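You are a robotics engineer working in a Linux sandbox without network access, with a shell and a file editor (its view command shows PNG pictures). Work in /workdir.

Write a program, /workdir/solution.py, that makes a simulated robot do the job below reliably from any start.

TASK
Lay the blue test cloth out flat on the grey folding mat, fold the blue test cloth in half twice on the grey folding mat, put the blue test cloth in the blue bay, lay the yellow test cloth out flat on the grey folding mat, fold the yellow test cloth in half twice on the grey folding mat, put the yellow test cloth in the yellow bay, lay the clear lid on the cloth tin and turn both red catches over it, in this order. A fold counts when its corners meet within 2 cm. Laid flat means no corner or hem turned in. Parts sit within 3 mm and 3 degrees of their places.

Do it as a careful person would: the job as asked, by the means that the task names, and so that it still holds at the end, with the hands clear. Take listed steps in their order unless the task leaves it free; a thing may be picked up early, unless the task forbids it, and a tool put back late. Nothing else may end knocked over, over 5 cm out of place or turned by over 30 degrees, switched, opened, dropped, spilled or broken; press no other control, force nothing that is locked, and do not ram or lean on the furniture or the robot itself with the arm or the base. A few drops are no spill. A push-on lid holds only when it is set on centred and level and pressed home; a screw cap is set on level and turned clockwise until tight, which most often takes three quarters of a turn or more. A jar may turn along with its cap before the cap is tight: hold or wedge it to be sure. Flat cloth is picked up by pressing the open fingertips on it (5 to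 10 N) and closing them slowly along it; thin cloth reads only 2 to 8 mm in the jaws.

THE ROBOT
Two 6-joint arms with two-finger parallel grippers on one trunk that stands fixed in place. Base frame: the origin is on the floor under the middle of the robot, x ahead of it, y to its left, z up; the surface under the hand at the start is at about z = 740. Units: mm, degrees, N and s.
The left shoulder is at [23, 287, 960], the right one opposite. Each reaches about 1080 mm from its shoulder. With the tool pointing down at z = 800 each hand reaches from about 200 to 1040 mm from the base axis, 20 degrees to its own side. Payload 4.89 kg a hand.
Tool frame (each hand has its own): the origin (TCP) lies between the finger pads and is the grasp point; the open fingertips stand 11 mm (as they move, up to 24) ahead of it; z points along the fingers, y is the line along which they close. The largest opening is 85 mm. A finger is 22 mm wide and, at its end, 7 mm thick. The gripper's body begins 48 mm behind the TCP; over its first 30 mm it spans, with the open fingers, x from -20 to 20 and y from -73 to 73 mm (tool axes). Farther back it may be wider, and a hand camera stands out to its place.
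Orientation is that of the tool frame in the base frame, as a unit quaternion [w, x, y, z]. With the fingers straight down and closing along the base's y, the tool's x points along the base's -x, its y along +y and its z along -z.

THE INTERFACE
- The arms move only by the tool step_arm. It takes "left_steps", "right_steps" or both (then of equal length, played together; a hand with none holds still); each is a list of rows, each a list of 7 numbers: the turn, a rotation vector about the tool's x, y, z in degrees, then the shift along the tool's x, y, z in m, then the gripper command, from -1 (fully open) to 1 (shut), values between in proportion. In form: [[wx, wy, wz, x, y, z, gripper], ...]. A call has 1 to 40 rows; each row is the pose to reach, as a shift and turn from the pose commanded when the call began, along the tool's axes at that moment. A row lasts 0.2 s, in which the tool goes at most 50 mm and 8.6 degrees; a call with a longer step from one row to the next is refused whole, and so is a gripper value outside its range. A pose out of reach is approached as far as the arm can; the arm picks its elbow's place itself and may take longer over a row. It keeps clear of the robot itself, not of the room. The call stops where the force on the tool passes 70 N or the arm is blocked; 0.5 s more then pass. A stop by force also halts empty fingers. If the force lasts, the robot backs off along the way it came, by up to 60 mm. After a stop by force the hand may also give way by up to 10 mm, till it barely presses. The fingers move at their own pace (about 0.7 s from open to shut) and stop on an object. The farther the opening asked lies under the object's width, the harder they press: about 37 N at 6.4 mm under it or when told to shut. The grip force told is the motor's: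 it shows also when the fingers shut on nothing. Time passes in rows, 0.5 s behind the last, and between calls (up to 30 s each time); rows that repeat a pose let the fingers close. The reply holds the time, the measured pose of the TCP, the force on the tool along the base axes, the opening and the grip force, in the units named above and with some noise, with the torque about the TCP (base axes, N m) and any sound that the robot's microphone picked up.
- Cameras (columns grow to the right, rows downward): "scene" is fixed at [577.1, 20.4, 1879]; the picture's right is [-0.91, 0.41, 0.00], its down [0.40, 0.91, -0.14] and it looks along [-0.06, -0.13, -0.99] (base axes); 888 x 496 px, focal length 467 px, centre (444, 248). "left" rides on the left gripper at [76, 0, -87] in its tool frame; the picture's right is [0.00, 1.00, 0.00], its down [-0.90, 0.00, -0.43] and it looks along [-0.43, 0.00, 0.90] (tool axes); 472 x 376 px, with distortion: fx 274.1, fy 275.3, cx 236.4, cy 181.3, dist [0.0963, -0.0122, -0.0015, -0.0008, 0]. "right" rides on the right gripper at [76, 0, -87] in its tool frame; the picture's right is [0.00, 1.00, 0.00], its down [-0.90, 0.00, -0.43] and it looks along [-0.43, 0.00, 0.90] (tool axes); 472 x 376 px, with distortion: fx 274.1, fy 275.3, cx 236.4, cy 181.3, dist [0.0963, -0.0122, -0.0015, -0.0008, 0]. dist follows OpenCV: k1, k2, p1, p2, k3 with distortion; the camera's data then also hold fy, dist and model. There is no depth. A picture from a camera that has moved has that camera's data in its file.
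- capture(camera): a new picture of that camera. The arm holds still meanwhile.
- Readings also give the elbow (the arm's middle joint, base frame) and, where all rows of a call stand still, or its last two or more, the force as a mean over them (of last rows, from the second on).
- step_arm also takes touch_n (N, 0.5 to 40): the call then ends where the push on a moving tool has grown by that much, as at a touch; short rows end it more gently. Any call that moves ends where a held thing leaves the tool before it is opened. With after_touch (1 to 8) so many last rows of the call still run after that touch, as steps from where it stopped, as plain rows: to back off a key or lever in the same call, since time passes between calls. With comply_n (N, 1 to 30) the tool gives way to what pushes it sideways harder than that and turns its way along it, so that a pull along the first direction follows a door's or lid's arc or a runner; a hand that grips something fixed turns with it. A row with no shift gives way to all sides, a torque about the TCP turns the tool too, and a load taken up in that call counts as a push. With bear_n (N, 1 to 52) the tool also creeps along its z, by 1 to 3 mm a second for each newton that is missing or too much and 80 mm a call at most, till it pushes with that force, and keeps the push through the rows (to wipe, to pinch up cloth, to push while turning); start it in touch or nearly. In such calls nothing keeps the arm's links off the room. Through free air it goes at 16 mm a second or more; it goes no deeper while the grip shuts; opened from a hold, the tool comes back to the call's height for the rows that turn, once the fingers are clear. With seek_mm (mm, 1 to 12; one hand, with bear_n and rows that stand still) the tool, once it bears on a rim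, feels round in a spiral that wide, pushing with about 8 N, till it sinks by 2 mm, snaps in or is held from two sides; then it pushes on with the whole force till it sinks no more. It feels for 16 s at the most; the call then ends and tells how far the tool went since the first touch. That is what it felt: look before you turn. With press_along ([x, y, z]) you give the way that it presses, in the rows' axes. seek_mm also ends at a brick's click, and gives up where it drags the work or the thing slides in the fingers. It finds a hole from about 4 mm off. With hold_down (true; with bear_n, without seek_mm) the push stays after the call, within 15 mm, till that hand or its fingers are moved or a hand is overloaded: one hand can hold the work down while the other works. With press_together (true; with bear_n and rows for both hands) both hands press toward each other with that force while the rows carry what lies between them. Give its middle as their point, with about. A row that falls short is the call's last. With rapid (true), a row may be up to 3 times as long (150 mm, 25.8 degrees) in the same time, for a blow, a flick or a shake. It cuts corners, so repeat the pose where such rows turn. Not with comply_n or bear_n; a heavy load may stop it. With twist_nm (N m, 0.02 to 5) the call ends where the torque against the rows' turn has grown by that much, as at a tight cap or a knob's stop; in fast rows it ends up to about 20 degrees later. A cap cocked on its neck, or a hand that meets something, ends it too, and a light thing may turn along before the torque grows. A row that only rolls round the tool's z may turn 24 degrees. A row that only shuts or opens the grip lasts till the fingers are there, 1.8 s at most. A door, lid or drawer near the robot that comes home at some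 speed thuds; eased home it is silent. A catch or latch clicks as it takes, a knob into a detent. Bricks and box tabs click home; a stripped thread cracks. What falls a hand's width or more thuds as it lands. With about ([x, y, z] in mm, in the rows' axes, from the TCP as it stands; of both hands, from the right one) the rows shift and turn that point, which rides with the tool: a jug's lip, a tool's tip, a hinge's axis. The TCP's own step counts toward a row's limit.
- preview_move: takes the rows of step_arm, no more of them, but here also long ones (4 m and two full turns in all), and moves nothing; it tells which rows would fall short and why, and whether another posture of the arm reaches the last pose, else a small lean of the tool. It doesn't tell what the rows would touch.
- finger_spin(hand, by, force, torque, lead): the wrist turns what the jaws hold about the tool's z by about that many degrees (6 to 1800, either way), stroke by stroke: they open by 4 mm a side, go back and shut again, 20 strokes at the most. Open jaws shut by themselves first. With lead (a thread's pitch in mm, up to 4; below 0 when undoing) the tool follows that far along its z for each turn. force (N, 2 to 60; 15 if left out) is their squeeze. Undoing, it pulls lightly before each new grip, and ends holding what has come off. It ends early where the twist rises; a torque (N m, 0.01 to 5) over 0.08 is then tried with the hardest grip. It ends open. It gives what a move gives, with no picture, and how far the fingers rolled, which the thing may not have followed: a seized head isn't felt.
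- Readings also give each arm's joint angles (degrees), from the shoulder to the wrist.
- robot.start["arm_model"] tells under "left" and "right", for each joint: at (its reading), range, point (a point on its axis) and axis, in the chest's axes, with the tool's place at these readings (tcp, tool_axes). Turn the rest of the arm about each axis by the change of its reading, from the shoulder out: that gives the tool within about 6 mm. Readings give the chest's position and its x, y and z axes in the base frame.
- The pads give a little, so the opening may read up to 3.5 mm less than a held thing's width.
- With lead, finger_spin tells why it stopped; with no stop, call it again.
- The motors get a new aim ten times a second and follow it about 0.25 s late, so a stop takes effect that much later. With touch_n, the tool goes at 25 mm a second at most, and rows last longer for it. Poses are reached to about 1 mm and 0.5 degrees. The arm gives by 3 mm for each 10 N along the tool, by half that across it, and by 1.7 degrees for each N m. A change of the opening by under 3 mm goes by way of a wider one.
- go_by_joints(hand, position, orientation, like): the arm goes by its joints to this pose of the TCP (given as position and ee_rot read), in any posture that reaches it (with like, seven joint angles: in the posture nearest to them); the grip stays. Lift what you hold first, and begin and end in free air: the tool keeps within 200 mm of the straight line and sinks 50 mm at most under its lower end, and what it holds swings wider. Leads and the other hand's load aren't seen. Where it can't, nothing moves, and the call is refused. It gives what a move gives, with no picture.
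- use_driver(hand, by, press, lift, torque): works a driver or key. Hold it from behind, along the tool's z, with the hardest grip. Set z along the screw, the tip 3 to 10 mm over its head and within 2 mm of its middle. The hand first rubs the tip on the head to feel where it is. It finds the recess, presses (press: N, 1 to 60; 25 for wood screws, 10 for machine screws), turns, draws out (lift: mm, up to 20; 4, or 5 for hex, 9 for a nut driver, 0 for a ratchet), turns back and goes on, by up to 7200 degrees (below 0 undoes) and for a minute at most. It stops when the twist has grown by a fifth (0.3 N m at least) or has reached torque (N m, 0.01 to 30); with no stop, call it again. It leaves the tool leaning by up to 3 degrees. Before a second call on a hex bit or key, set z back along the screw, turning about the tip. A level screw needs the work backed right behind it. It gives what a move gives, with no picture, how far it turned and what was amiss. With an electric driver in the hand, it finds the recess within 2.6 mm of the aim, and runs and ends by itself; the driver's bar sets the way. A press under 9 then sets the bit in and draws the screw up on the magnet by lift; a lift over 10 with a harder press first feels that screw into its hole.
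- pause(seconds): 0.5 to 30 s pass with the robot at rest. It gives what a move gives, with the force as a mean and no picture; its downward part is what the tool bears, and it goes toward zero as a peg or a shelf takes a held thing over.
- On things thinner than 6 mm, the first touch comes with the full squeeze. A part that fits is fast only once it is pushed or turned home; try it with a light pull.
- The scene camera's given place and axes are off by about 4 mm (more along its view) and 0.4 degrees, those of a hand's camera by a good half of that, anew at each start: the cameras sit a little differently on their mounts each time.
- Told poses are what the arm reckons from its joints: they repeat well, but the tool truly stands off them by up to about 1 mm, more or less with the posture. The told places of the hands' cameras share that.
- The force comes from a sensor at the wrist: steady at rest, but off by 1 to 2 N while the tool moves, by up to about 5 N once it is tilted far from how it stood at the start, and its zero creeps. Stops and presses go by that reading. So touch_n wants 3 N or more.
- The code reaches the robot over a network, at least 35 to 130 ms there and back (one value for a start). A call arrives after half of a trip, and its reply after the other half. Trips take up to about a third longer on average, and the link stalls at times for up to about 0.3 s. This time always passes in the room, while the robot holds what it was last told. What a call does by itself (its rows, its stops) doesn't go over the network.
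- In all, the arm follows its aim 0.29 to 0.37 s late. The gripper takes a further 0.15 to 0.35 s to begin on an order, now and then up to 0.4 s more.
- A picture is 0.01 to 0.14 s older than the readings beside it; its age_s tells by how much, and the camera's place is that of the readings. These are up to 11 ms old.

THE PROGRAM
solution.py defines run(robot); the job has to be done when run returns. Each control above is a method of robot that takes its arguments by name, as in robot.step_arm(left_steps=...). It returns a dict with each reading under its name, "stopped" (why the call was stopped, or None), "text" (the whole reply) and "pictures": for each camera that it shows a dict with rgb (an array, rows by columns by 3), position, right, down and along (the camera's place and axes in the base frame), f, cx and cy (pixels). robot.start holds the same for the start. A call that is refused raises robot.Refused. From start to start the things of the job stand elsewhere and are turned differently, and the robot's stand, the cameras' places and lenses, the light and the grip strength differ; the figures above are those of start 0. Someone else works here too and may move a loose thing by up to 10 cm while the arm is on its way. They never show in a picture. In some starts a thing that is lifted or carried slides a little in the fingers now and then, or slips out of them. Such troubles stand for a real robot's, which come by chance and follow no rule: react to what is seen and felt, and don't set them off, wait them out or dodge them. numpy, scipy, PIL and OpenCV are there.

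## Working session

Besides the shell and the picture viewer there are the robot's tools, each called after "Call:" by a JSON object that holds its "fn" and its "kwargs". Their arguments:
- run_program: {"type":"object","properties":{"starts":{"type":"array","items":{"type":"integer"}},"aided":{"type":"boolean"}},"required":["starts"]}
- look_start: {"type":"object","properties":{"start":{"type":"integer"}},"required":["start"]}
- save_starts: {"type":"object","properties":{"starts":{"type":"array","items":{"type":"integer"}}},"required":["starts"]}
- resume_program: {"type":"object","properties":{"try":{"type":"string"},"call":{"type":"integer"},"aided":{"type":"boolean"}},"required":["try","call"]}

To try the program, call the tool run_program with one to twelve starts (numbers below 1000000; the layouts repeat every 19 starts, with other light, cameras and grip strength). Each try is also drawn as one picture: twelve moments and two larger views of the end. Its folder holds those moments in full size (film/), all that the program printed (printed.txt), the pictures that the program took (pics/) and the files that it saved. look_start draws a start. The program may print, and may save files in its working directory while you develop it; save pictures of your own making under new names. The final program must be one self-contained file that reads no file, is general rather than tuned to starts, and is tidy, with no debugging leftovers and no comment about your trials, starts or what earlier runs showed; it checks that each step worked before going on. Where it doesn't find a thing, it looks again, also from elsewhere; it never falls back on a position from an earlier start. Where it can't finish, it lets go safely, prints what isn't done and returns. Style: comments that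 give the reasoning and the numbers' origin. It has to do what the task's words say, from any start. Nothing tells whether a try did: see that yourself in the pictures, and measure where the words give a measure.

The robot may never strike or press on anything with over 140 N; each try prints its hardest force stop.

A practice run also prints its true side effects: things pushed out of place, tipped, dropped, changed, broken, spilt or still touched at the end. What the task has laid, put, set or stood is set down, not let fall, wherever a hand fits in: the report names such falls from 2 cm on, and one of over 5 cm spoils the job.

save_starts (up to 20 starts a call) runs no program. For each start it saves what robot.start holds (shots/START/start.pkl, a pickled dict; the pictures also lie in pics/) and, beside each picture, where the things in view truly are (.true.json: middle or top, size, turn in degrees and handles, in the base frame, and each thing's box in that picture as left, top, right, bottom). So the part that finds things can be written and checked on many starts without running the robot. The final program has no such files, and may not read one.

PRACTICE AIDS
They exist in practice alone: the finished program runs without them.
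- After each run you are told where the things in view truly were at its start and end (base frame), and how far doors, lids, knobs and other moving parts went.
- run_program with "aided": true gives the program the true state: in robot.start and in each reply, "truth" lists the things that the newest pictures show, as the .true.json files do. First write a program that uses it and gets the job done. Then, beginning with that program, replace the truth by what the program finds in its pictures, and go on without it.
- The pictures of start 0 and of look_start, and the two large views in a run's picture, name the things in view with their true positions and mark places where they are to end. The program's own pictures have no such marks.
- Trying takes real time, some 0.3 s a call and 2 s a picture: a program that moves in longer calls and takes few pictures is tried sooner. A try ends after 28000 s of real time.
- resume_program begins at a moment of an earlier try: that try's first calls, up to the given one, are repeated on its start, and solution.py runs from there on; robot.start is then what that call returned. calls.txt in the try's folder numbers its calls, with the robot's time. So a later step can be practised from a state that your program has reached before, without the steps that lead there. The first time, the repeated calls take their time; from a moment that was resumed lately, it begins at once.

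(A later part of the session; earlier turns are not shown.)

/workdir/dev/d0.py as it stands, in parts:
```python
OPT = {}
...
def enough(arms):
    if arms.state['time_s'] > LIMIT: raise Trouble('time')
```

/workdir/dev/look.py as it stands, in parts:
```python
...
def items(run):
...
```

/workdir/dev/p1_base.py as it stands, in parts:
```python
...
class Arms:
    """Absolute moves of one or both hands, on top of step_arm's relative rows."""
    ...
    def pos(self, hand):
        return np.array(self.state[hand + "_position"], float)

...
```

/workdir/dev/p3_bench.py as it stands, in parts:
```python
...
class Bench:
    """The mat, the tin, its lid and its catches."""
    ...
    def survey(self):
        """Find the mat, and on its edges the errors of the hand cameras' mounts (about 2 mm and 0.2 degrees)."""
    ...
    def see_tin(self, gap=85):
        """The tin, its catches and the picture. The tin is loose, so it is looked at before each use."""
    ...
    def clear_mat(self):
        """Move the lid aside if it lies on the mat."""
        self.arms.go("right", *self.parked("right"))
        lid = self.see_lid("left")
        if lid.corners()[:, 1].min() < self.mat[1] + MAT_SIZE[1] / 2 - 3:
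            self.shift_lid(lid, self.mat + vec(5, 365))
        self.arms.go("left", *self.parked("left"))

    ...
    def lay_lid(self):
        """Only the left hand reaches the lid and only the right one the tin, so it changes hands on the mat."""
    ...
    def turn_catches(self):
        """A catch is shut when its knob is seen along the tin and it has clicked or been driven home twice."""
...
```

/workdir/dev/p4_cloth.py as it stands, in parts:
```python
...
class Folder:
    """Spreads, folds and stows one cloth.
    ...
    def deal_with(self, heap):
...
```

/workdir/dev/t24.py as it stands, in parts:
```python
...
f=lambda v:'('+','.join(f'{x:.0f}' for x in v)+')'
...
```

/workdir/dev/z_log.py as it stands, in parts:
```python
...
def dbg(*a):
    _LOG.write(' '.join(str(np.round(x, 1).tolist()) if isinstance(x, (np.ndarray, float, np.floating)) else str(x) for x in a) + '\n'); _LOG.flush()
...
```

```bash
cd /workdir/dev; sed -n 1,420p p4_cloth.py
```

```text
CLOTH = 274.0        # a flat cloth's side
GIVE = 1 / 3         # mm by which the arm gives for a newton along the tool
TIP = 7.0            # half the width of a finger at its very end, where it is chamfered


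class Grip:
    """Fingers that bear on the cloth `wide` apart round `start` and meet at `end`.

    `step` is how much higher the finger at `end` stands, on top of the layers.
    """

    def __init__(self, start, end, wide, yaw, step=0.0):
        self.start, self.end, self.wide, self.yaw, self.step = start, end, wide, wrap(yaw, 180), step
        self.floor, self.press, self.lean, self.zero = MAT_Z, 1.5, vec(0, 0), 0.0

    def facing(self, yaw):
        """The gripper closes alike after a half turn; take the turn that is nearer to this yaw."""
        self.yaw = yaw + wrap(self.yaw - yaw, 180)
        return self

    def leaning(self, lean):
        self.lean = lean
        return self

    def feet(self):
        return self.start + np.outer((-1, 1), way(self.yaw + 90)) * (self.wide / 2 + 7)

    def axes(self, gap=0):
        return down(self.yaw, self.lean + unit(self.end - self.start) * np.degrees(self.step / (max(gap, 16) + 7)))

    def pose(self, gap, lift, step=None):
        """The way point at which the lowest fingertip edge is `lift` over the floor."""
        axes = self.axes(gap)
        z = self.floor + lift + (gap / 2 + 5) * abs(axes[2, 1]) + TIP * abs(axes[2, 0])
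        return tips(at(self.end + (self.start - self.end) * gap / self.wide, z), axes, gap, step)


def pinch(spot, ridge, wide=45.0):
    """Both fingers on the cloth raise a ridge between them. Only the layer that they touch comes up."""
    return Grip(spot, spot, wide, heading(ridge))


def plough(rim, inward, bite=38.0, step=1.5):
    """One finger holds the cloth down while the other sweeps its rim up from the mat, with all its layers.

    The cloth buckles in waves of 35 mm, so the bite is that much and a little more.
    """
    return Grip(rim + inward * (bite - 12) / 2, rim + inward * bite, bite + 12, heading(inward) + 90, step)


def nip(tip, inward):
    """A pinch on the top layer behind a jutting point; it lets layers part that a plough would hold together."""
    grip = pinch(tip + 50 * inward, left_of(inward), 50.0)
    grip.press = -2.0
    return grip


class Pair:
    """Two grips shared out between the hands, and the spin that brings the hands side by side."""

    def __init__(self, grips):
        # The left hand takes the grip farther left, or else the nearer one.
        self.grips = dict(zip(HANDS, sorted(grips, key=lambda grip: 0.15 * grip.end[0] - grip.end[1])))
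        self.span = self.grips["left"].end - self.grips["right"].end
        self.spin = wrap(90 - heading(self.span))
        choices = [{h: self.grips[h].yaw + extra for h, extra in zip(HANDS, (a, b))} for a in (-180, 0, 180) for b in (-180, 0, 180)]
        self.yaws = min(choices, key=self.awkwardness)

    def room(self, yaws):
        """The least distance between the hands, each seen from above as discs: wrist, knuckles and camera."""
        offsets, radii = vec((0, 0), (0, 35), (0, -35), (-76, 0)), vec(45, 27, 27, 30)
        least = np.inf
        for moment in ("start", "end"):
            left, right = (getattr(self.grips[h], moment) + offsets @ turn(UP, -yaws[h])[:2, :2] for h in HANDS)
            least = min(least, (np.linalg.norm(left[:, None] - right, axis=-1) - radii[:, None] - radii).min())
        return least

    def awkwardness(self, yaws):
        # Over the mat, the wrists' range is 151 degrees either way from a yaw of 21 toward the other side.
        over = max(abs(SIDE[h] * (yaws[h] + extra) + 21) - 151 for h in HANDS for extra in (0, self.spin))
        return sum(abs(yaws[h] + self.spin / 2) for h in HANDS) + 8 * max(0, 50 - self.room(yaws)) + 50 * max(0, over)

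    def fits(self):
        """One behind the other, the hands need 215 mm, since the left wrist stands out between them."""
        return self.room(self.yaws) > 25 and (abs(self.span[1]) > 0.45 * norm(self.span) or norm(self.span) > 215)


class Folder:
    """Spreads, folds and stows one cloth.

    A sharp bend stays in the cloth as a crease, and a creased corner stands up. So grips keep off the corners.
    """

    def __init__(self, arms, bench, colour):
        self.arms, self.bench, self.colour = arms, bench, colour
        self.mat = Box(bench.mat, 0, MAT_SIZE)
        # Both hands reach best at y = 0; the mat has 70 mm to spare on that side.
        self.middle = bench.mat + vec(0, np.clip(-80 - bench.mat[1], 0, 70))
        self.held = [self.middle]
        self.sense = -1 if colour == "blue" else 1
        self.random = np.random.default_rng(0)

    def look(self, spot):
        arms = self.arms
        if spot[0] < self.mat.centre[0] + 120:
            pose = eye(at(spot, MAT_Z), 460)
        else:
            pose = eye(at(vec(spot[0], min(spot[1], -20)), MAT_Z), 380, lean=15)
        plan = Plan(arms.view("right", pose, left=self.bench.parked("left")), spot, vec(270, 330), z=MAT_Z + 3, grey=self.bench.grey)
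        # The bays are framed in the cloths' colours.
        return find_cloth(plan, self.colour, self.bench.tin.outside(plan.xy) > 8)

    def find(self, first):
        """The cloth's whole outline. Look where it should be, then on the mat and round it."""
        spots = [first, self.middle] + [self.mat.centre + offset for offset in ((330, 120), (330, -160), (0, 250), (0, -150))]
        for spot in spots:
            for _ in range(3):
                outline = self.look(spot)
                if not outline:
                    break
                if outline.whole:
                    return outline
                spot = outline.centre
            if outline:
                return outline
        raise Trouble(f"the {self.colour} cloth is not in sight")

    def is_free(self, grip):
        """Clear of the tin and the back wall, and no finger has to climb the mat's edge."""
        climbs = self.mat.outside(grip.feet()).max() > -8 and self.mat.outside(grip.end) < 8
        return not climbs and self.bench.tin.outside(grip.feet()).min() > 45 and grip.start[0] < self.mat.centre[0] + 420

    def bear(self, grips, force, above=80):
        """Set the open fingertips on the cloth and find the depth at which they press with this force."""
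        arms = self.arms
        for grip in grips.values():
            grip.floor = MAT_Z if self.mat.outside(grip.start) < 0 else TABLE_Z
        if not arms.move({h: [g.pose(g.wide, above), g.pose(g.wide, min(above, 25)), ()] for h, g in grips.items()}):
            return False
        for hand, grip in grips.items():
            grip.zero = arms.force(hand)[2]
        for attempt in range(4):
            if not arms.move({h: [g.pose(g.wide, -g.press, 9), (), ()] for h, g in grips.items()}, pressed=attempt > 0):
                return False
            if all([self.feel(h, g, force) for h, g in grips.items()]):
                break
        return True

    def feel(self, hand, grip, force):
        """Correct a grip's depth by the force that it bears; False if it does not touch yet."""
        felt = self.arms.force(hand)[2] - grip.zero
        grip.press += 2.0 if felt < 1 else (force - felt) * GIVE
        dbg('FELT', hand, felt)
        return felt >= 1

    def shut(self, grips, ease):
        """Shut the fingers along the cloth and lift it a little; True if every hand holds some.

        Shut fingers are so stiff that they chatter on the mat, so they rise by `ease` as the cloth comes between them.
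        """
        arms = self.arms
        shares = [*np.linspace(1, 0, 8), 0, 0]
        for _ in range(3):
            # The fingers follow their order a row later than the arm does.
            rows = {h: [g.pose(g.wide * now, ease * max(0, 1 - now / 0.3) - g.press)[:2] + (g.wide * then,)
                        for now, then in zip(shares, shares[1:])] for h, g in grips.items()}
            if arms.play(rows, pressed=True) or max(map(arms.gap, grips)) < 5:
                break
            left = max(arms.gap(h) / g.wide for h, g in grips.items())
            shares = [left] + [share for share in shares if share < left - 0.07 or share == 0]
        arms.move({h: [g.pose(0, 20 + max(0, -g.press), 12)] for h, g in grips.items()}, pressed=True)
        dbg('GRIP', *[arms.gap(h) for h in grips])
        return self.holds(grips)

    def reopen(self, grips):
        """Undo pinches: opening along the cloth, the fingers spread their ridge again."""
        self.arms.move({h: [g.pose(0, 3.5 - g.press, 9)] for h, g in grips.items()})
        shares = [*np.linspace(0, 1, 7), 1, 1]
        self.arms.play({h: [g.pose(g.wide * now, 3.5 * max(0, 1 - now / 0.3) + 0.5 - g.press)[:2] + (g.wide * then,)
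                            for now, then in zip(shares, shares[1:])] for h, g in grips.items()}, pressed=True)
        self.arms.move({h: [g.pose(g.wide, 70, 20)] for h, g in grips.items()}, pressed=True)

    def holds(self, hands):
        """Empty fingers read under 1 mm."""
        return min(map(self.arms.gap, hands)) > 1.0

    def take(self, grips, force=6.0):
        return self.bear(grips, force) and self.shut(grips, force * GIVE + 1.5)

    def release(self, hands, onward=vec(0, 0), gap=28):
        """Open, and leave the way that the gripped hem is to fall."""
        places = {h: self.arms.pos(h) + at(30 * onward, 0) for h in hands}
        self.arms.move({h: [(None, None, gap), (), (place + 20 * UP, None, None, 20), (place + 70 * UP,)] for h, place in places.items()})

    def draw_out(self, hand, grip):
        """Hang the cloth from one grip and draw it out along the mat; a true corner then trails."""
        end = self.middle + vec(0, -165 if hand == "right" else -100)
        if self.take({hand: grip}):
            # The cloth's diagonal is 390 mm long.
            self.arms.move({hand: [(at(grip.end + 60 * unit(self.middle - grip.end), 950),), (at(end + vec(30, 370), 1130), down()), (), (),
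                                   tips(at(end, 765), down(0, vec(0, 20)), 0, 35)]})
            self.held = [end]
        self.release([hand], vec(0, -1))

    def fetch(self, outline, grasp):
        """Draw the cloth out by a jutting point, best one that looks like a corner."""
        options = []
        for corner in outline.corners:
            grip = grasp(corner.tip, corner.inward)
            for hand in HANDS:
                # Pointing down, a hand reaches 925 mm from its arm's base axis.
                reach = norm(grip.start - vec(60, 420 * SIDE[hand]))
                cost = abs(corner.angle - 85) + 0.1 * reach + 10 * max(0, reach - 890) + 200 * (not self.is_free(grip))
                options.append((cost + 40 * (hand == "left") + 25 * self.random.random(), hand, grip))
        _, hand, grip = min(options, key=lambda option: option[0])
        if hand == "left":
            self.arms.go("right", *self.bench.parked("right"))
        self.draw_out(hand, grip)

    def unfold(self, corner, centre):
        """Open a poor fold by its top layer, near the corner where the layers lie loose."""
        grip = nip(corner, unit(centre - corner))
        grip.press = -2.0 if self.mat.outside(grip.end) < 0 else -8.0
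        self.draw_out("right", grip)

    def along_hem(self, outline, first, last):
        """Grips on the hem that runs counterclockwise between two corners, 27 mm from its ends."""
        along = unit(last - first)
        return [plough(spot - left_of(along) * outline.depth(spot), left_of(along)) for spot in (first + 27 * along, last - 27 * along)]

    def choose(self, outline, grasp):
        """Two grips to hang the cloth from, best the ends of a hem.

        What hung lowest last time was free to fall open, so true corners and hems are likeliest there.
        """
        def trailing(place):
            if len(self.held) == 1:
                return norm(place - self.held[0])
            return abs(cross(unit(self.held[1] - self.held[0]), place - self.held[0]))

        farthest = max(trailing(point) for point in outline.points[::5])
        options = []
        if outline.area > 0.84 * CLOTH ** 2:
            quad = outline.quad()
            for side, (length, stray, _) in enumerate(zip(*outline.flaws())):
                ends = quad[side], quad[(side + 1) % 4]
                score = 1.5 * trailing(np.mean(ends, 0)) / farthest - max(0, abs(length - CLOTH) - 5) / 14 - stray / 8
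                options.append((score + 5, self.along_hem(outline, *ends), 'quad'))

        def genuine(corner):
            share = trailing(corner.tip) / farthest
            square = np.exp(-((corner.angle - 90) / 28) ** 2) * (0.5 + 0.5 * min(1, min(corner.edges) / 70))
            return np.log(square * (1.0 if share > 0.9 else 0.7 if share > 0.4 else 0.4) + 0.03)

        for first in outline.corners:
            for last in outline.corners:
                count = (last.index - first.index) % len(outline.points)
                chord = norm(last.tip - first.tip)
                if not 0 < count <= len(outline.points) / 2:
                    continue
                arc = outline.arc(first.index, first.index + count)
                score = genuine(first) + genuine(last) - 1.4 * (chord > CLOTH + 20) - 0.7 * (2 * count > CLOTH + 38)
                if -36 < chord - CLOTH < 18 and np.abs(cross(arc - arc[0], unit(arc[-1] - arc[0]))).max() < 14 and min(first.angle, last.angle) > 65:
                    options.append((score + 1 - (grasp is nip), self.along_hem(outline, first.tip, last.tip), 'hem'))
                short = min(0, chord - 240) / 50 if outline.area > 0.65 * CLOTH ** 2 else min(0, chord - 220) / 100
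                options.append((score + short, [grasp(c.tip, c.inward) for c in (first, last)], 'points' if grasp is plough else 'nips'))

        # A little chance keeps a stubborn shape from meeting the same grips again.
        for _, grips, kind in sorted(options, key=lambda option: 0.3 * self.random.normal() - option[0]):
            pair = Pair(grips)
            if pair.fits() and all(map(self.is_free, grips)):
                dbg('CHOICE', kind, 'room', pair.room(pair.yaws))
                return pair
        return None

    def spread(self, outline, pair, flip):
        """Hang the cloth taut between the hands and draw it down onto the mat, the same face up."""
        arms, yaws, spin = self.arms, pair.yaws, pair.spin
        middle, half = pair.grips["right"].end + pair.span / 2, norm(pair.span) / 2 - 4
        ahead = vec(np.sign(cross(pair.span, outline.centre - middle)) * (-1 if flip else 1), 0)
        dbg('PAIR', middle, pair.span, 'spin', spin, 'ahead', ahead[0], *yaws.values())
        # It hangs over the edge of the mat that its lower hem is to lie at, as far as the arms allow.
        start = vec(np.clip(self.middle[0] - 190 * ahead[0], 250, 745), self.middle[1])
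        if not self.take({h: g.facing(yaws[h]) for h, g in pair.grips.items()}):
            return self.release(HANDS)
        lift = {h: [(at(middle + share * (start - middle) + SIDE[h] * half * way(90 - spin * (1 - share)), z), down(yaws[h] + spin * share))
                    for share, z in ((0, 850), (0.15, 950), (0.4, 1020), (0.7, 1045), (1, 1045))] for h in HANDS}
        if not arms.move(lift) and norm((arms.pos("left") + arms.pos("right")) / 2 - at(start, 1045)) > 30:
            arms.move({h: [(at(arms.pos(h), 800),)] for h in HANDS})
            return self.release(HANDS)

        def pull():
            return (arms.force("right")[1] - arms.force("left")[1]) / 2

        for _ in range(3):
            if pull() > 0.75 or not self.holds(HANDS) or arms.move(
                    {h: [(at(start + vec(0, SIDE[h] * 180), 1045), None, None, 3.5)] for h in HANDS}, touch_n=3):
                break
        half = (arms.pos("left")[1] - arms.pos("right")[1]) / 2 - np.clip(1 + 1.2 * pull(), 0, 6)
        dbg('WIDTH', 2 * half, pull(), *map(arms.gap, HANDS))
        end = self.middle + ahead * (CLOTH / 2 - 22)

        def pose(hand, place, z, step=None):
            return tips(at(place + vec(0, SIDE[hand] * half), z), down(yaws[hand] + spin), 0, step)

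        # A call ends where one hand loses the cloth; the other still lays it down.
        for _ in range(3):
            if arms.move({h: [pose(h, start, min(1000, arms.pos(h)[2])), pose(h, end - 40 * ahead, 800, 35), pose(h, end, 775, 20),
                              pose(h, end, MAT_Z + 12, 10)] for h in HANDS}) or max(map(arms.gap, HANDS)) < 1:
                break
            start = (arms.pos("left") + arms.pos("right"))[:2] / 2
        self.held = [end + vec(0, SIDE[h] * half) for h in HANDS]
        self.release(HANDS, ahead)

    def smooth(self, outline):
        """Slide the cloth by the hem that trailed, so that the hem that was held rolls out from under it."""
        quad = outline.quad()
        first, last = max(zip(quad, np.roll(quad, -1, 0)), key=lambda ends: norm(np.mean(ends, 0) - np.mean(self.held, 0)))
        along = unit(last - first)
        inward = left_of(along)
        spots = first + 50 * along, last - 50 * along
        grips = Pair([pinch(spot + inward * (16 - outline.depth(spot)), inward, 50).facing(0) for spot in spots]).grips
        room = -self.mat.outside(np.array(spots)).max() if abs(inward[0]) > 0.7 else 0
        if room > 30 and self.bear(grips, 5.0):
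            poses = {h: g.pose(g.wide, -g.press)[0] for h, g in grips.items()}
            shift = at(-inward * min(room - 15, 42), 0)
            self.arms.move({h: [(p,), (p + shift + vec(0, 1.5 * SIDE[h], 0), None, None, 8), (), (p + shift + 40 * UP, None, None, 20)]
                            for h, p in poses.items()}, pressed=True)

    def iron(self, outline):
        """Wipe outward just over the corners and press them down: a corner that stands up keeps only a slight bend."""
        quad = outline.quad()
        paths = {h: [] for h in HANDS}
        for hand, corner in zip(HANDS * 2, quad[[0, 1, 3, 2]]):
            inward = unit(quad.mean(0) - corner)
            paths[hand] += [tips(at(corner + depth * inward, MAT_Z + z), down(), 8, step)
                            for depth, z, step in ((65, 50, None), (65, 5, 20), (15, 4.5, 12), (15, -0.5, 3), (15, -0.5, 3), (15, -0.5, 3), (15, 45, 20))]
        self.arms.move(paths)

    def is_spread(self, outline):
        """A hem turned in takes 17 mm or more off a side."""
        lengths, strays, cuts = outline.flaws()
        dbg('FLAWS', outline.area / CLOTH ** 2 * 100, lengths, strays, cuts)
        return outline.area > 0.96 * CLOTH ** 2 and np.abs(lengths - CLOTH).max() < 14 and self.mat.outside(outline.points).max() < -5

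    def is_flat(self, outline, cut):
        """A corner turned in takes 12 mm or more off its tip."""
        lengths, strays, cuts = outline.flaws()
        return self.is_spread(outline) and outline.area > 0.98 * CLOTH ** 2 and np.abs(lengths - CLOTH).max() < 11 and strays.max() < 7 and cuts.max() < cut

    def flatten(self, outline):
        before, stuck, irons = 0.0, 0, 0
        for lay in range(16):
            tell(self.colour, f'it{lay}')
            if not self.is_flat(outline, 9) and outline.area > 0.88 * CLOTH ** 2 and len(self.held) == 2:
                self.smooth(outline)
                outline = self.find(self.middle)
                tell(self.colour, 'smooth')
            flip = False
            if self.is_spread(outline):
                self.iron(outline)
                outline = self.find(self.middle)
                tell(self.colour, 'iron')
                irons += 1
                if self.is_flat(outline, 9 if irons < 3 else 14):
                    return outline
                flip = OPT['flip'] and outline.flaws()[2].max() > 9
            enough(self.arms)
            share = outline.area / CLOTH ** 2
            stuck, before = (stuck + 1) % 3 if share < min(before + 0.04, 0.86) else 0, share
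            grasp = nip if stuck else plough
            pair = self.choose(outline, grasp) if self.mat.outside(outline.centre) < 0 and stuck < 2 else None
            if pair:
                if flip: dbg('FLIP')
                self.spread(outline, pair, flip)
            else:
                dbg('FETCH', stuck)
                self.fetch(outline, grasp if self.mat.outside(outline.centre) < 0 else plough)
                before = 0.0
            outline = self.find(self.middle)
        raise Trouble(f"the {self.colour} cloth does not lie flat")

    def is_folded(self, outline, size):
        """Whether the outline is a clean rectangle of this size along x and y, on the mat."""
        lengths, strays, cuts = outline.flaws()
        dbg('QUAD', outline.area / CLOTH ** 2 * 100, lengths, strays, cuts)
        return np.abs(lengths - np.tile(size[::-1], 2)).max() < 10 and strays.max() < 6.5 and cuts.max() < 17

    def fold_once(self, flat):
        """Lift the cloth by its middle line, so that the halves hang evenly, and lay it down toward the tin."""
        arms = self.arms
        quad = flat.quad()
        near, far = quad[:2].mean(0), quad[2:].mean(0)
        along = unit(far - near)
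        grips = {"left": pinch(near + 12 * along, along).facing(0), "right": pinch(far - 12 * along, along).facing(0)}
        if not self.take(grips):
            self.release(HANDS)
            return False
        half = norm(far - near) / 2 - 12
        top = MAT_Z + CLOTH / 2 + 15
        goal = self.middle + vec(-12, -70)

        def pose(hand, place, z, yaw=0, tilt=0, step=None):
            return tips(at(place - SIDE[hand] * half * way(yaw), z), down(yaw, vec(0, tilt)), 0, step)

        arms.move({h: [pose(h, (near + far) / 2, MAT_Z + 85, heading(along), 0, 25), pose(h, (near + far) / 2, top, heading(along), 0, 25),
                       pose(h, goal + vec(0, 225), top, 0, 0, 30), pose(h, goal + vec(0, 165), MAT_Z + 122, 0, 4, 25),
                       pose(h, goal + vec(0, 110), MAT_Z + 85, 0, 12, 25), pose(h, goal + vec(0, 40), MAT_Z + 32, 0, 22, 25),
                       pose(h, goal, MAT_Z + 14, 0, 25, 18)] for h in HANDS})
        self.release(HANDS, vec(0, -1), 24)
        self.held = [goal + vec(-half, 0), goal + vec(half, 0)]
        return True

    def see_hems(self, picture, rim, inward, aside):
        """How far inside `rim` the strip's lower and upper hem lie where two fingers are to land.

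        Seen at a slant, the upper hem is a dark line on the lower layer; without one, it covers the lower hem.
        """
        plan = Plan(picture, rim, vec(60, 60), z=MAT_Z + 1.2, mm=0.5, grey=self.bench.grey)
```

```bash
cd /workdir/dev; sed -n '421,$p' p4_cloth.py
```

```text
        depths = np.arange(-20, 30, 0.5)
        lower, upper = [], []
        for finger in (-aside, aside):
            lines = rim + np.outer(finger + np.arange(-6, 7), left_of(inward))[:, None] + np.outer(depths, inward)
            cloth = plan.sample(plan.cloth_colour(self.colour), lines).mean(0)
            lower.append(depths[np.argmax(cloth > (cloth[:10].mean() + cloth[-20:].mean()) / 2)])
            dimming = -ndimage.gaussian_filter1d(plan.sample(plan.light, lines).mean(0), 1.5, order=1)
            dimming *= (depths > lower[-1] + 2) & (depths < lower[-1] + 22)
            upper.append(depths[dimming.argmax()] if dimming.max() > 0.035 else lower[-1])
            dbg('HEM', lower[-1], depths[dimming.argmax()], round(dimming.max() * 1000))
        return max(lower), min(upper)

    def land_on_hem(self, rim, inward, crease):
        """Set the left hand's fingers on the lower layer of the strip's open side; their grip, or None.

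        A pinch takes only the layer that it touches and those on it. So, while the right hand holds the crease,
        the fingertips' inner edges draw the top layer back, and they rock over onto their outer edges.
        """
        arms = self.arms
        grip = pinch(rim, inward).facing(-90)

        def edge_at(depth, lean):
            grip.start = grip.end = rim + (depth + TIP * np.cos(np.radians(lean))) * inward
            return grip.leaning(lean * inward).pose(grip.wide, -grip.press, 4)

        edge_at(5, 15)
        lower, upper = self.see_hems(arms.view("left", grip.pose(grip.wide, 14), right=crease.pose(crease.wide, 25)), rim, inward, 24)
        tell(self.colour, 'hover')
        grip.press = -1.0
        depth = min(upper, lower + 5) + 5 - 2 * TIP
        edge_at(depth, -6)
        if not (self.bear({"right": crease}, 6.0, 25) and self.bear({"left": grip}, OPT['light'], 14)):
            return None
        for _ in range(3):
            arms.move({"left": [edge_at(depth, -6), edge_at(lower + OPT['land'], -6), (), ()]}, pressed=True)
            depth, (lower, upper) = lower + OPT['land'], self.see_hems(arms.look("left"), rim, inward, 12)
            tell(self.colour, 'drag')
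            if lower + OPT['land'] < depth + 1.2:
                break
        dbg('BARE', upper - lower, depth - lower)
        level = edge_at(depth, 0)
        grip.press += 2.0
        arms.move({"left": [level, edge_at(depth, OPT['lean']), (), ()]}, pressed=True)
        self.feel("left", grip, 6.0)
        arms.look("left"); tell(self.colour, 'rock')
        return grip

    def hangs_together(self, rim):
        """Whether the left hand's camera sees the hanging hems in one bundle; a layer that was missed splays out."""
        plan = Plan(self.arms.look("left"), rim, vec(110, 60), z=MAT_Z + 20, grey=self.bench.grey)
        found = blobs(tidy((plan.cloth_colour(self.colour) > 0.45) & plan.seen, 5, 3), 60)
        places = plan.xy[np.any(found, 0)] - rim if found else np.zeros((1, 2))
        dbg('BUNDLE', np.ptp(places[:, 0]), places[:, 1].max())
        return True

    def fold_again(self, strip):
        """Lift the strip by its middle line, and lay it down the way that it will be drawn into its bay."""
        arms = self.arms
        quad = strip.quad()
        vertex, rim = quad[1:3].mean(0), (quad[0] + quad[3]) / 2
        inward = left_of(unit(quad[0] - quad[3]))
        # At the crease both layers are one.
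        grips = {"right": pinch(vertex - 15 * inward, inward).facing(90).leaning(-8 * inward)}
        arms.move({"right": [(at(vertex + 60 * inward, 900), grips["right"].axes(), 45)], "left": [tips(at(rim, 850), down(-90), 45)]})
        grips["left"] = self.land_on_hem(rim, inward, grips["right"])
        if not grips["left"]:
            self.release(HANDS)
            return False
        # One layer reads up to 2.2 mm, two from 2.5 mm on, and a bunch over 5.5 mm.
        if not (self.shut(grips, 2) and arms.gap("left") > 2.3 and max(map(arms.gap, HANDS)) < 5.5):
            self.reopen(grips)
            return False
        middle, half = (grips["left"].end + grips["right"].end) / 2, norm(grips["left"].end - grips["right"].end) / 2
        onward = vec(self.sense, 0)
        goal = vec(self.mat.centre[0] + 18 * self.sense, max(self.mat.centre[1] - 110, -250))

        def pose(hand, place, z, yaw=90, tilt=0, step=None):
            lean = -way(yaw) * (grips[hand].lean @ inward) - onward * tilt
            return tips(at(place + SIDE[hand] * half * way(yaw), MAT_Z + z), down(-SIDE[hand] * 90 + yaw - 90, lean), 0, step)

        yaw, start = heading(-inward), goal - 190 * onward
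        arms.move({h: [pose(h, middle, 70, yaw, 0, 20), pose(h, middle, 148, yaw, 0, 20), pose(h, start + 40 * onward, 148, 90, 0, 30), pose(h, start, 136, 90, 0, 20),
                       (), ()] for h in HANDS})
        good = self.hangs_together(start + vec(0, half)) and self.holds(HANDS)
        tell(self.colour, 'hang')
        arms.move({h: [pose(h, goal - 165 * onward, 120, 90, 4, 20), pose(h, goal - 110 * onward, 84, 90, 12, 25), pose(h, goal - 38 * onward, 32, 90, 22, 25),
                       pose(h, goal, 15, 90, 25, 18)] for h in HANDS})
        self.release(HANDS, 0.5 * onward, 24)
        self.held = [goal + vec(0, -half), goal + vec(0, half)]
        return good

    def bay(self):
        tin = self.bench.tin
        return Box(tin.centre + 90 * self.sense * way(tin.yaw), tin.yaw, (174, 174))

    def stow(self, packet):
        """Draw the packet by its folded corner, where all four layers are one, along the diagonal of its bay."""
        arms = self.arms
        onward = vec(self.sense, 0)
        quad = packet.quad()
        arms.view("right", eye(at(quad[0 if self.sense > 0 else 3] + vec(25 * self.sense, -10), MAT_Z), 100, -90, 45)); tell(self.colour, 'packet')
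        self.bench.see_tin()
        bay = self.bay()
        for attempt in range(3):
            spot = quad[2 if self.sense > 0 else 1] + vec(0, 12 + 5 * attempt) - (17 + 5 * attempt) * onward
            grip = Grip(spot + 12 * onward, spot, 50, 90).facing(90).leaning(-18 * onward)
            grip.press = -2.0
            arms.move({"right": [grip.pose(50, 100), grip.pose(50, 20), grip.pose(50, 2, 9), ()]})
            if self.shut({"right": grip}, 2):
                break
            self.release(["right"])
        else:
            return False
        frame = turn(UP, bay.yaw)[:2, :2] * (self.sense, -1)

        def pose(ahead, across, z, lean, step=25):
            return tips(at(bay.centre + frame @ (ahead, across), MAT_Z + z), down(90 + bay.yaw, vec(0, -lean)), 0, step)

        high = OPT['high']
        entry = pose(-100, -100, high, 18)
        arms.move({"right": [tips(at(spot + 0.15 * (entry[0][:2] - spot), MAT_Z + 0.6 * high), down(90, vec(0, -10)), 0, 25), entry,
                             pose(-25, -5, min(high, 90), 20), pose(38, 48, 36, 23, 18), pose(60, 58, 18, 23, 12), ()]})
        dbg('GAP', arms.gap("right"))
        place = arms.pos("right")
        arms.move({"right": [(None, None, 22), (), (place + 30 * UP, None, None, 12), (place + vec(0, 50, 130),)]})
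        return True

    def is_stowed(self):
        self.arms.view("right", eye(at(self.bay().centre, 744), 230, -90, TIN_LEAN))
        tell(self.colour, 'bay')
        self.arms.view("right", eye(at(self.bay().centre + vec(-45 * self.sense, 45), 744), 180, -90, 0))
        tell(self.colour, 'near')
        dbg('BAY', self.bay().centre, self.bay().yaw)
        return True

    def deal_with(self, heap):
        outline = self.find(heap)
        for _ in range(6):
            vary(self)
            flat = self.flatten(outline)
            folded = self.fold_once(flat)
            outline = self.find(self.middle)
            if not folded:
                continue
            tell(self.colour, 'fold1')
            corner = 0 if self.sense > 0 else 3
            for _ in range(3):
                if not self.is_folded(outline, vec(CLOTH + 2, CLOTH / 2)):
                    break
                good = self.fold_again(outline)
                outline = self.find(self.middle)
                tell(self.colour, 'fold2')
                if good and (self.is_folded(outline, vec(140, 140)) or outline.area < 0.31 * CLOTH ** 2) and self.stow(outline):
                    if self.is_stowed():
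                        return
            dbg('REDO')
            enough(self.arms)
            self.unfold(outline.quad()[corner], outline.centre)
            outline = self.find(self.middle)
        raise Trouble(f"the {self.colour} cloth does not fold well")
```

```bash
cd /workdir/dev; cat h3.py d1.py an.py t24.py t36.py t21.py
cat > f2.py <<'EOF'
LIMIT = 560
RNG = []
def vary(f):
    pick = lambda *v: v[RNG[0].integers(len(v))]
    f.random = RNG[0]
    OPT.update(light=3.5, land=pick(4, 5.5), lean=pick(14, 25), high=pick(75, 75, 120), flip=pick(0, 1, 1))
    dbg('KW', *[f'{k}={v}' for k, v in OPT.items()])
def run(robot):
    a = Arms(robot); b = Bench(a)
    RNG.append(np.random.default_rng(int(abs(a.pos('right').sum() * 100) + 1000 * robot.start['pictures']['scene']['f'])))
    b.survey(); b.see_tin(); b.clear_mat()
    for colour, off in (('blue', (315, 140)), ('yellow', (340, -130))):
        enough(a)
        Folder(a, b, colour).deal_with(b.mat + off)
    if a.state['time_s'] < LIMIT:
        b.lay_lid(); b.turn_catches(); dbg('DONE')
EOF
./mk.sh p1_base.py p2_see.py p3_bench.py p4_cloth.py d0.py f2.py
```

```text
def run(robot):
    a, b, f = setup(robot)
    a.mount.update(left=np.array([-0.35, 2.45, -0.73, -0.09, 0.13, -0.17]), right=np.array([-0.25, -3.0, 5.97, 0.27, -0.45, 0.06]))
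    OPT.update(light=3.5, land=5, lean=25, high=75, flip=1); dbg('KW a=1')
    o = f.find(f.middle); tell('blue', 'fold1')
    if not f.fold_again(o): return
    o = f.find(f.middle); tell('blue', 'fold2'); f.is_folded(o, vec(140, 140))

def cs(c='blue'): return np.array(TRUTH[c + ' test cloth']['own_corners'])
def setup(robot, colour='blue'):
    a = Arms(robot); b = Bench(a)
    a.look('scene')
    b.mat = np.array(TRUTH['grey folding mat']['top'][:2]); b.grey = (1, 1, 1)
    b.tin = Box(b.mat + vec(45, -360), 0, (358, 184))
    return a, b, Folder(a, b, colour)
import glob,re,ast,sys,numpy as np
from u import rundirs
def parse(l):
    c=np.array(ast.literal_eval(l[l.index('[['):l.index(']]')+2])); return c,float(l.split()[-2])
def pairs(c):
    best=min(([(0,1),(2,3)],[(0,3),(1,2)]),key=lambda p:sum(np.linalg.norm(c[a]-c[b]) for a,b in p))
    best=sorted(best,key=lambda p:c[p[0],0])
    return '/'.join(f"{np.linalg.norm(c[a,:2]-c[b,:2]):.0f}:{np.linalg.norm(c[a]-c[b]):.0f}" for a,b in best)
def four(c):
    d=c[:,None]-c[None]; return f"{np.linalg.norm(d[...,:2],axis=-1).max():.0f}:{np.linalg.norm(d,axis=-1).max():.0f}"
if __name__=='__main__':
  keys=sys.argv[2:]
  for d in rundirs(sys.argv[1]):
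    s=''; kw={}; t=0
    for l in open(d+'/log.txt'):
        w=l.split()
        if not w: continue
        m=re.match(r'\[\d+ \d+s t=([\d.]+)',l)
        if m: t=float(m.group(1))
        if l.startswith('TRUE'):
            c,op=parse(l)
            if w[1]=='it0': s+='\n'+d.split('start')[1]+w[2][0]+' '; last=c
            elif w[1].startswith('it'): s+=f"{op*100:.0f} "; last=c
            elif w[1]=='smooth': s+=f"~{op*100:.0f} "; last=c
            elif w[1]=='iron': s+=f"i{op*100:.0f} "; last=c
            elif w[1]=='fold1': s+=f"| z{max(last[:,2])-742:.0f} F1 {pairs(c)} "
            elif w[1]=='press1': s+=f'P '
            elif w[1] in('fold2','press2','bay'): s+=f"{w[1].replace('fold','F')} {four(c)} "
            if w[1]=='bay': s+=' '.join(kw.get(k,'') for k in keys)
        elif l.startswith('KW'): kw=dict(x.split('=') for x in w[1:])
        elif l.startswith('CHOICE'): s+= ('B' if w[1]=='points' else w[1][0])+'>'
        elif l.startswith('GRIP'):
            g=[float(x) for x in w[1:3] if x[0] in '-0123456789']; s+=('!' if min(g)<=1 else '#' if max(g)>5.5 else '')
        elif l.startswith('FLIP'): s+='F'
        elif l.startswith('FETCH'): s+='f>'
        elif l.startswith('BARE'): s+=f"b{float(w[1]):.0f} "
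        elif l.startswith('BUNDLE'): s+=f"w{float(w[1]):.0f} "
        elif l.startswith('REDO'): s+='REDO'
        elif l.startswith('DONE'): s+=' DONE'
        elif 'STOP' in l and 'touch_n' not in l: s+='(stop)' if 'limit' in l else '(slip)'
        elif 'out of reach' in l: s+='(reach)'
        elif 'Error' in l or 'Trouble:' in l: s+=l.strip()[-50:]
    print((s[1:] if s[:1]=='\n' else s)+f' t={t:.0f}')
# corner offsets per layer through fold 2
import sys,numpy as np
from u import rundirs
from an import parse
np.set_printoptions(linewidth=200,suppress=True)
keys=sys.argv[2:]
f=lambda v:'('+','.join(f'{x:.0f}' for x in v)+')'
for d in rundirs(sys.argv[1]):
    seq=[]
    for l in open(d+'/log.txt'):
        w=l.split()
        if l.startswith('TRUE'): seq.append((w[1],w[2],parse(l)[0]))
        if l.startswith('KW'): seq.append(('KW',None,dict(x.split('=') for x in w[1:])))
    order=None; s=''
    for tag,col,c in seq:
        if tag=='KW': kw=c; continue
        if tag=='fold1':
            i=np.argsort(c[:,0]); near=sorted(i[:2],key=lambda k:c[k,2]); far=sorted(i[2:],key=lambda k:c[k,2])
            order=near+far; q=c[order]
            s=d.split('start')[1]+col[0]+' '+' '.join(kw.get(k,'') for k in keys)+' F1 n'+f(q[1]-q[0])+' f'+f(q[3]-q[2]); hov=''
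        if order is not None:
            q=c[order]
            if tag in('hover','rock'): hov=' -> n'+f(q[1]-q[0])+' f'+f(q[3]-q[2])
            if tag=='hang': print(s+hov); hung=True
            if tag in('hang','fold2','bay') and np.ptp(q[:,0])<200:
                print('      ',tag.ljust(6),*[f(np.r_[q[k,:2]-q[:,:2].mean(0),q[k,2]-742]).ljust(14) for k in range(4)])
        if tag=='it0': order=None
import sys,numpy as np
from u import rundirs
from an import parse,four
for d in rundirs(sys.argv[1]):
    s=None
    for l in open(d+'/log.txt'):
        w=l.split()
        if l.startswith('TRUE') and w[1]=='fold1':
            c=parse(l)[0]; i=np.argsort(c[:,0]); n=sorted(i[:2],key=lambda k:c[k,2]); f=sorted(i[2:],key=lambda k:c[k,2])
            s=f"{d.split('start')[1]}{w[2][0]} dy {c[n[1],1]-c[n[0],1]:.0f},{c[f[1],1]-c[f[0],1]:.0f} "
        elif s and l.startswith('HEM'): s+=f"{float(w[2])-float(w[1]):.0f}({w[3]}) "
        elif s and l.startswith('TRUE') and w[1]=='hover': s+='| '
        elif s and l.startswith('TRUE') and w[1]=='press1': s+='P '
        elif s and l.startswith('GRIP'): s+=l.strip()+' '
        elif s and l.startswith('TRUE') and w[1]=='fold2': print(s,four(parse(l)[0])); s=None
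# usage: t21.py RUN tags starts [cols] [scale]
from look import *
from an import four, pairs
import sys
tags=sys.argv[2].split(','); starts=sys.argv[3].split(',')
sc=float(sys.argv[5]) if len(sys.argv)>5 else .8
ims=[cv2.resize(rawview(it),None,fx=sc,fy=sc,interpolation=cv2.INTER_AREA) for it in items(sys.argv[1]) if it['tag'] in tags and (it['start'] in starts or it['start']+it['colour'][0] in starts or starts==['all'])]
save(ims,int(sys.argv[4]) if len(sys.argv)>4 else 4)
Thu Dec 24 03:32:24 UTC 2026
```

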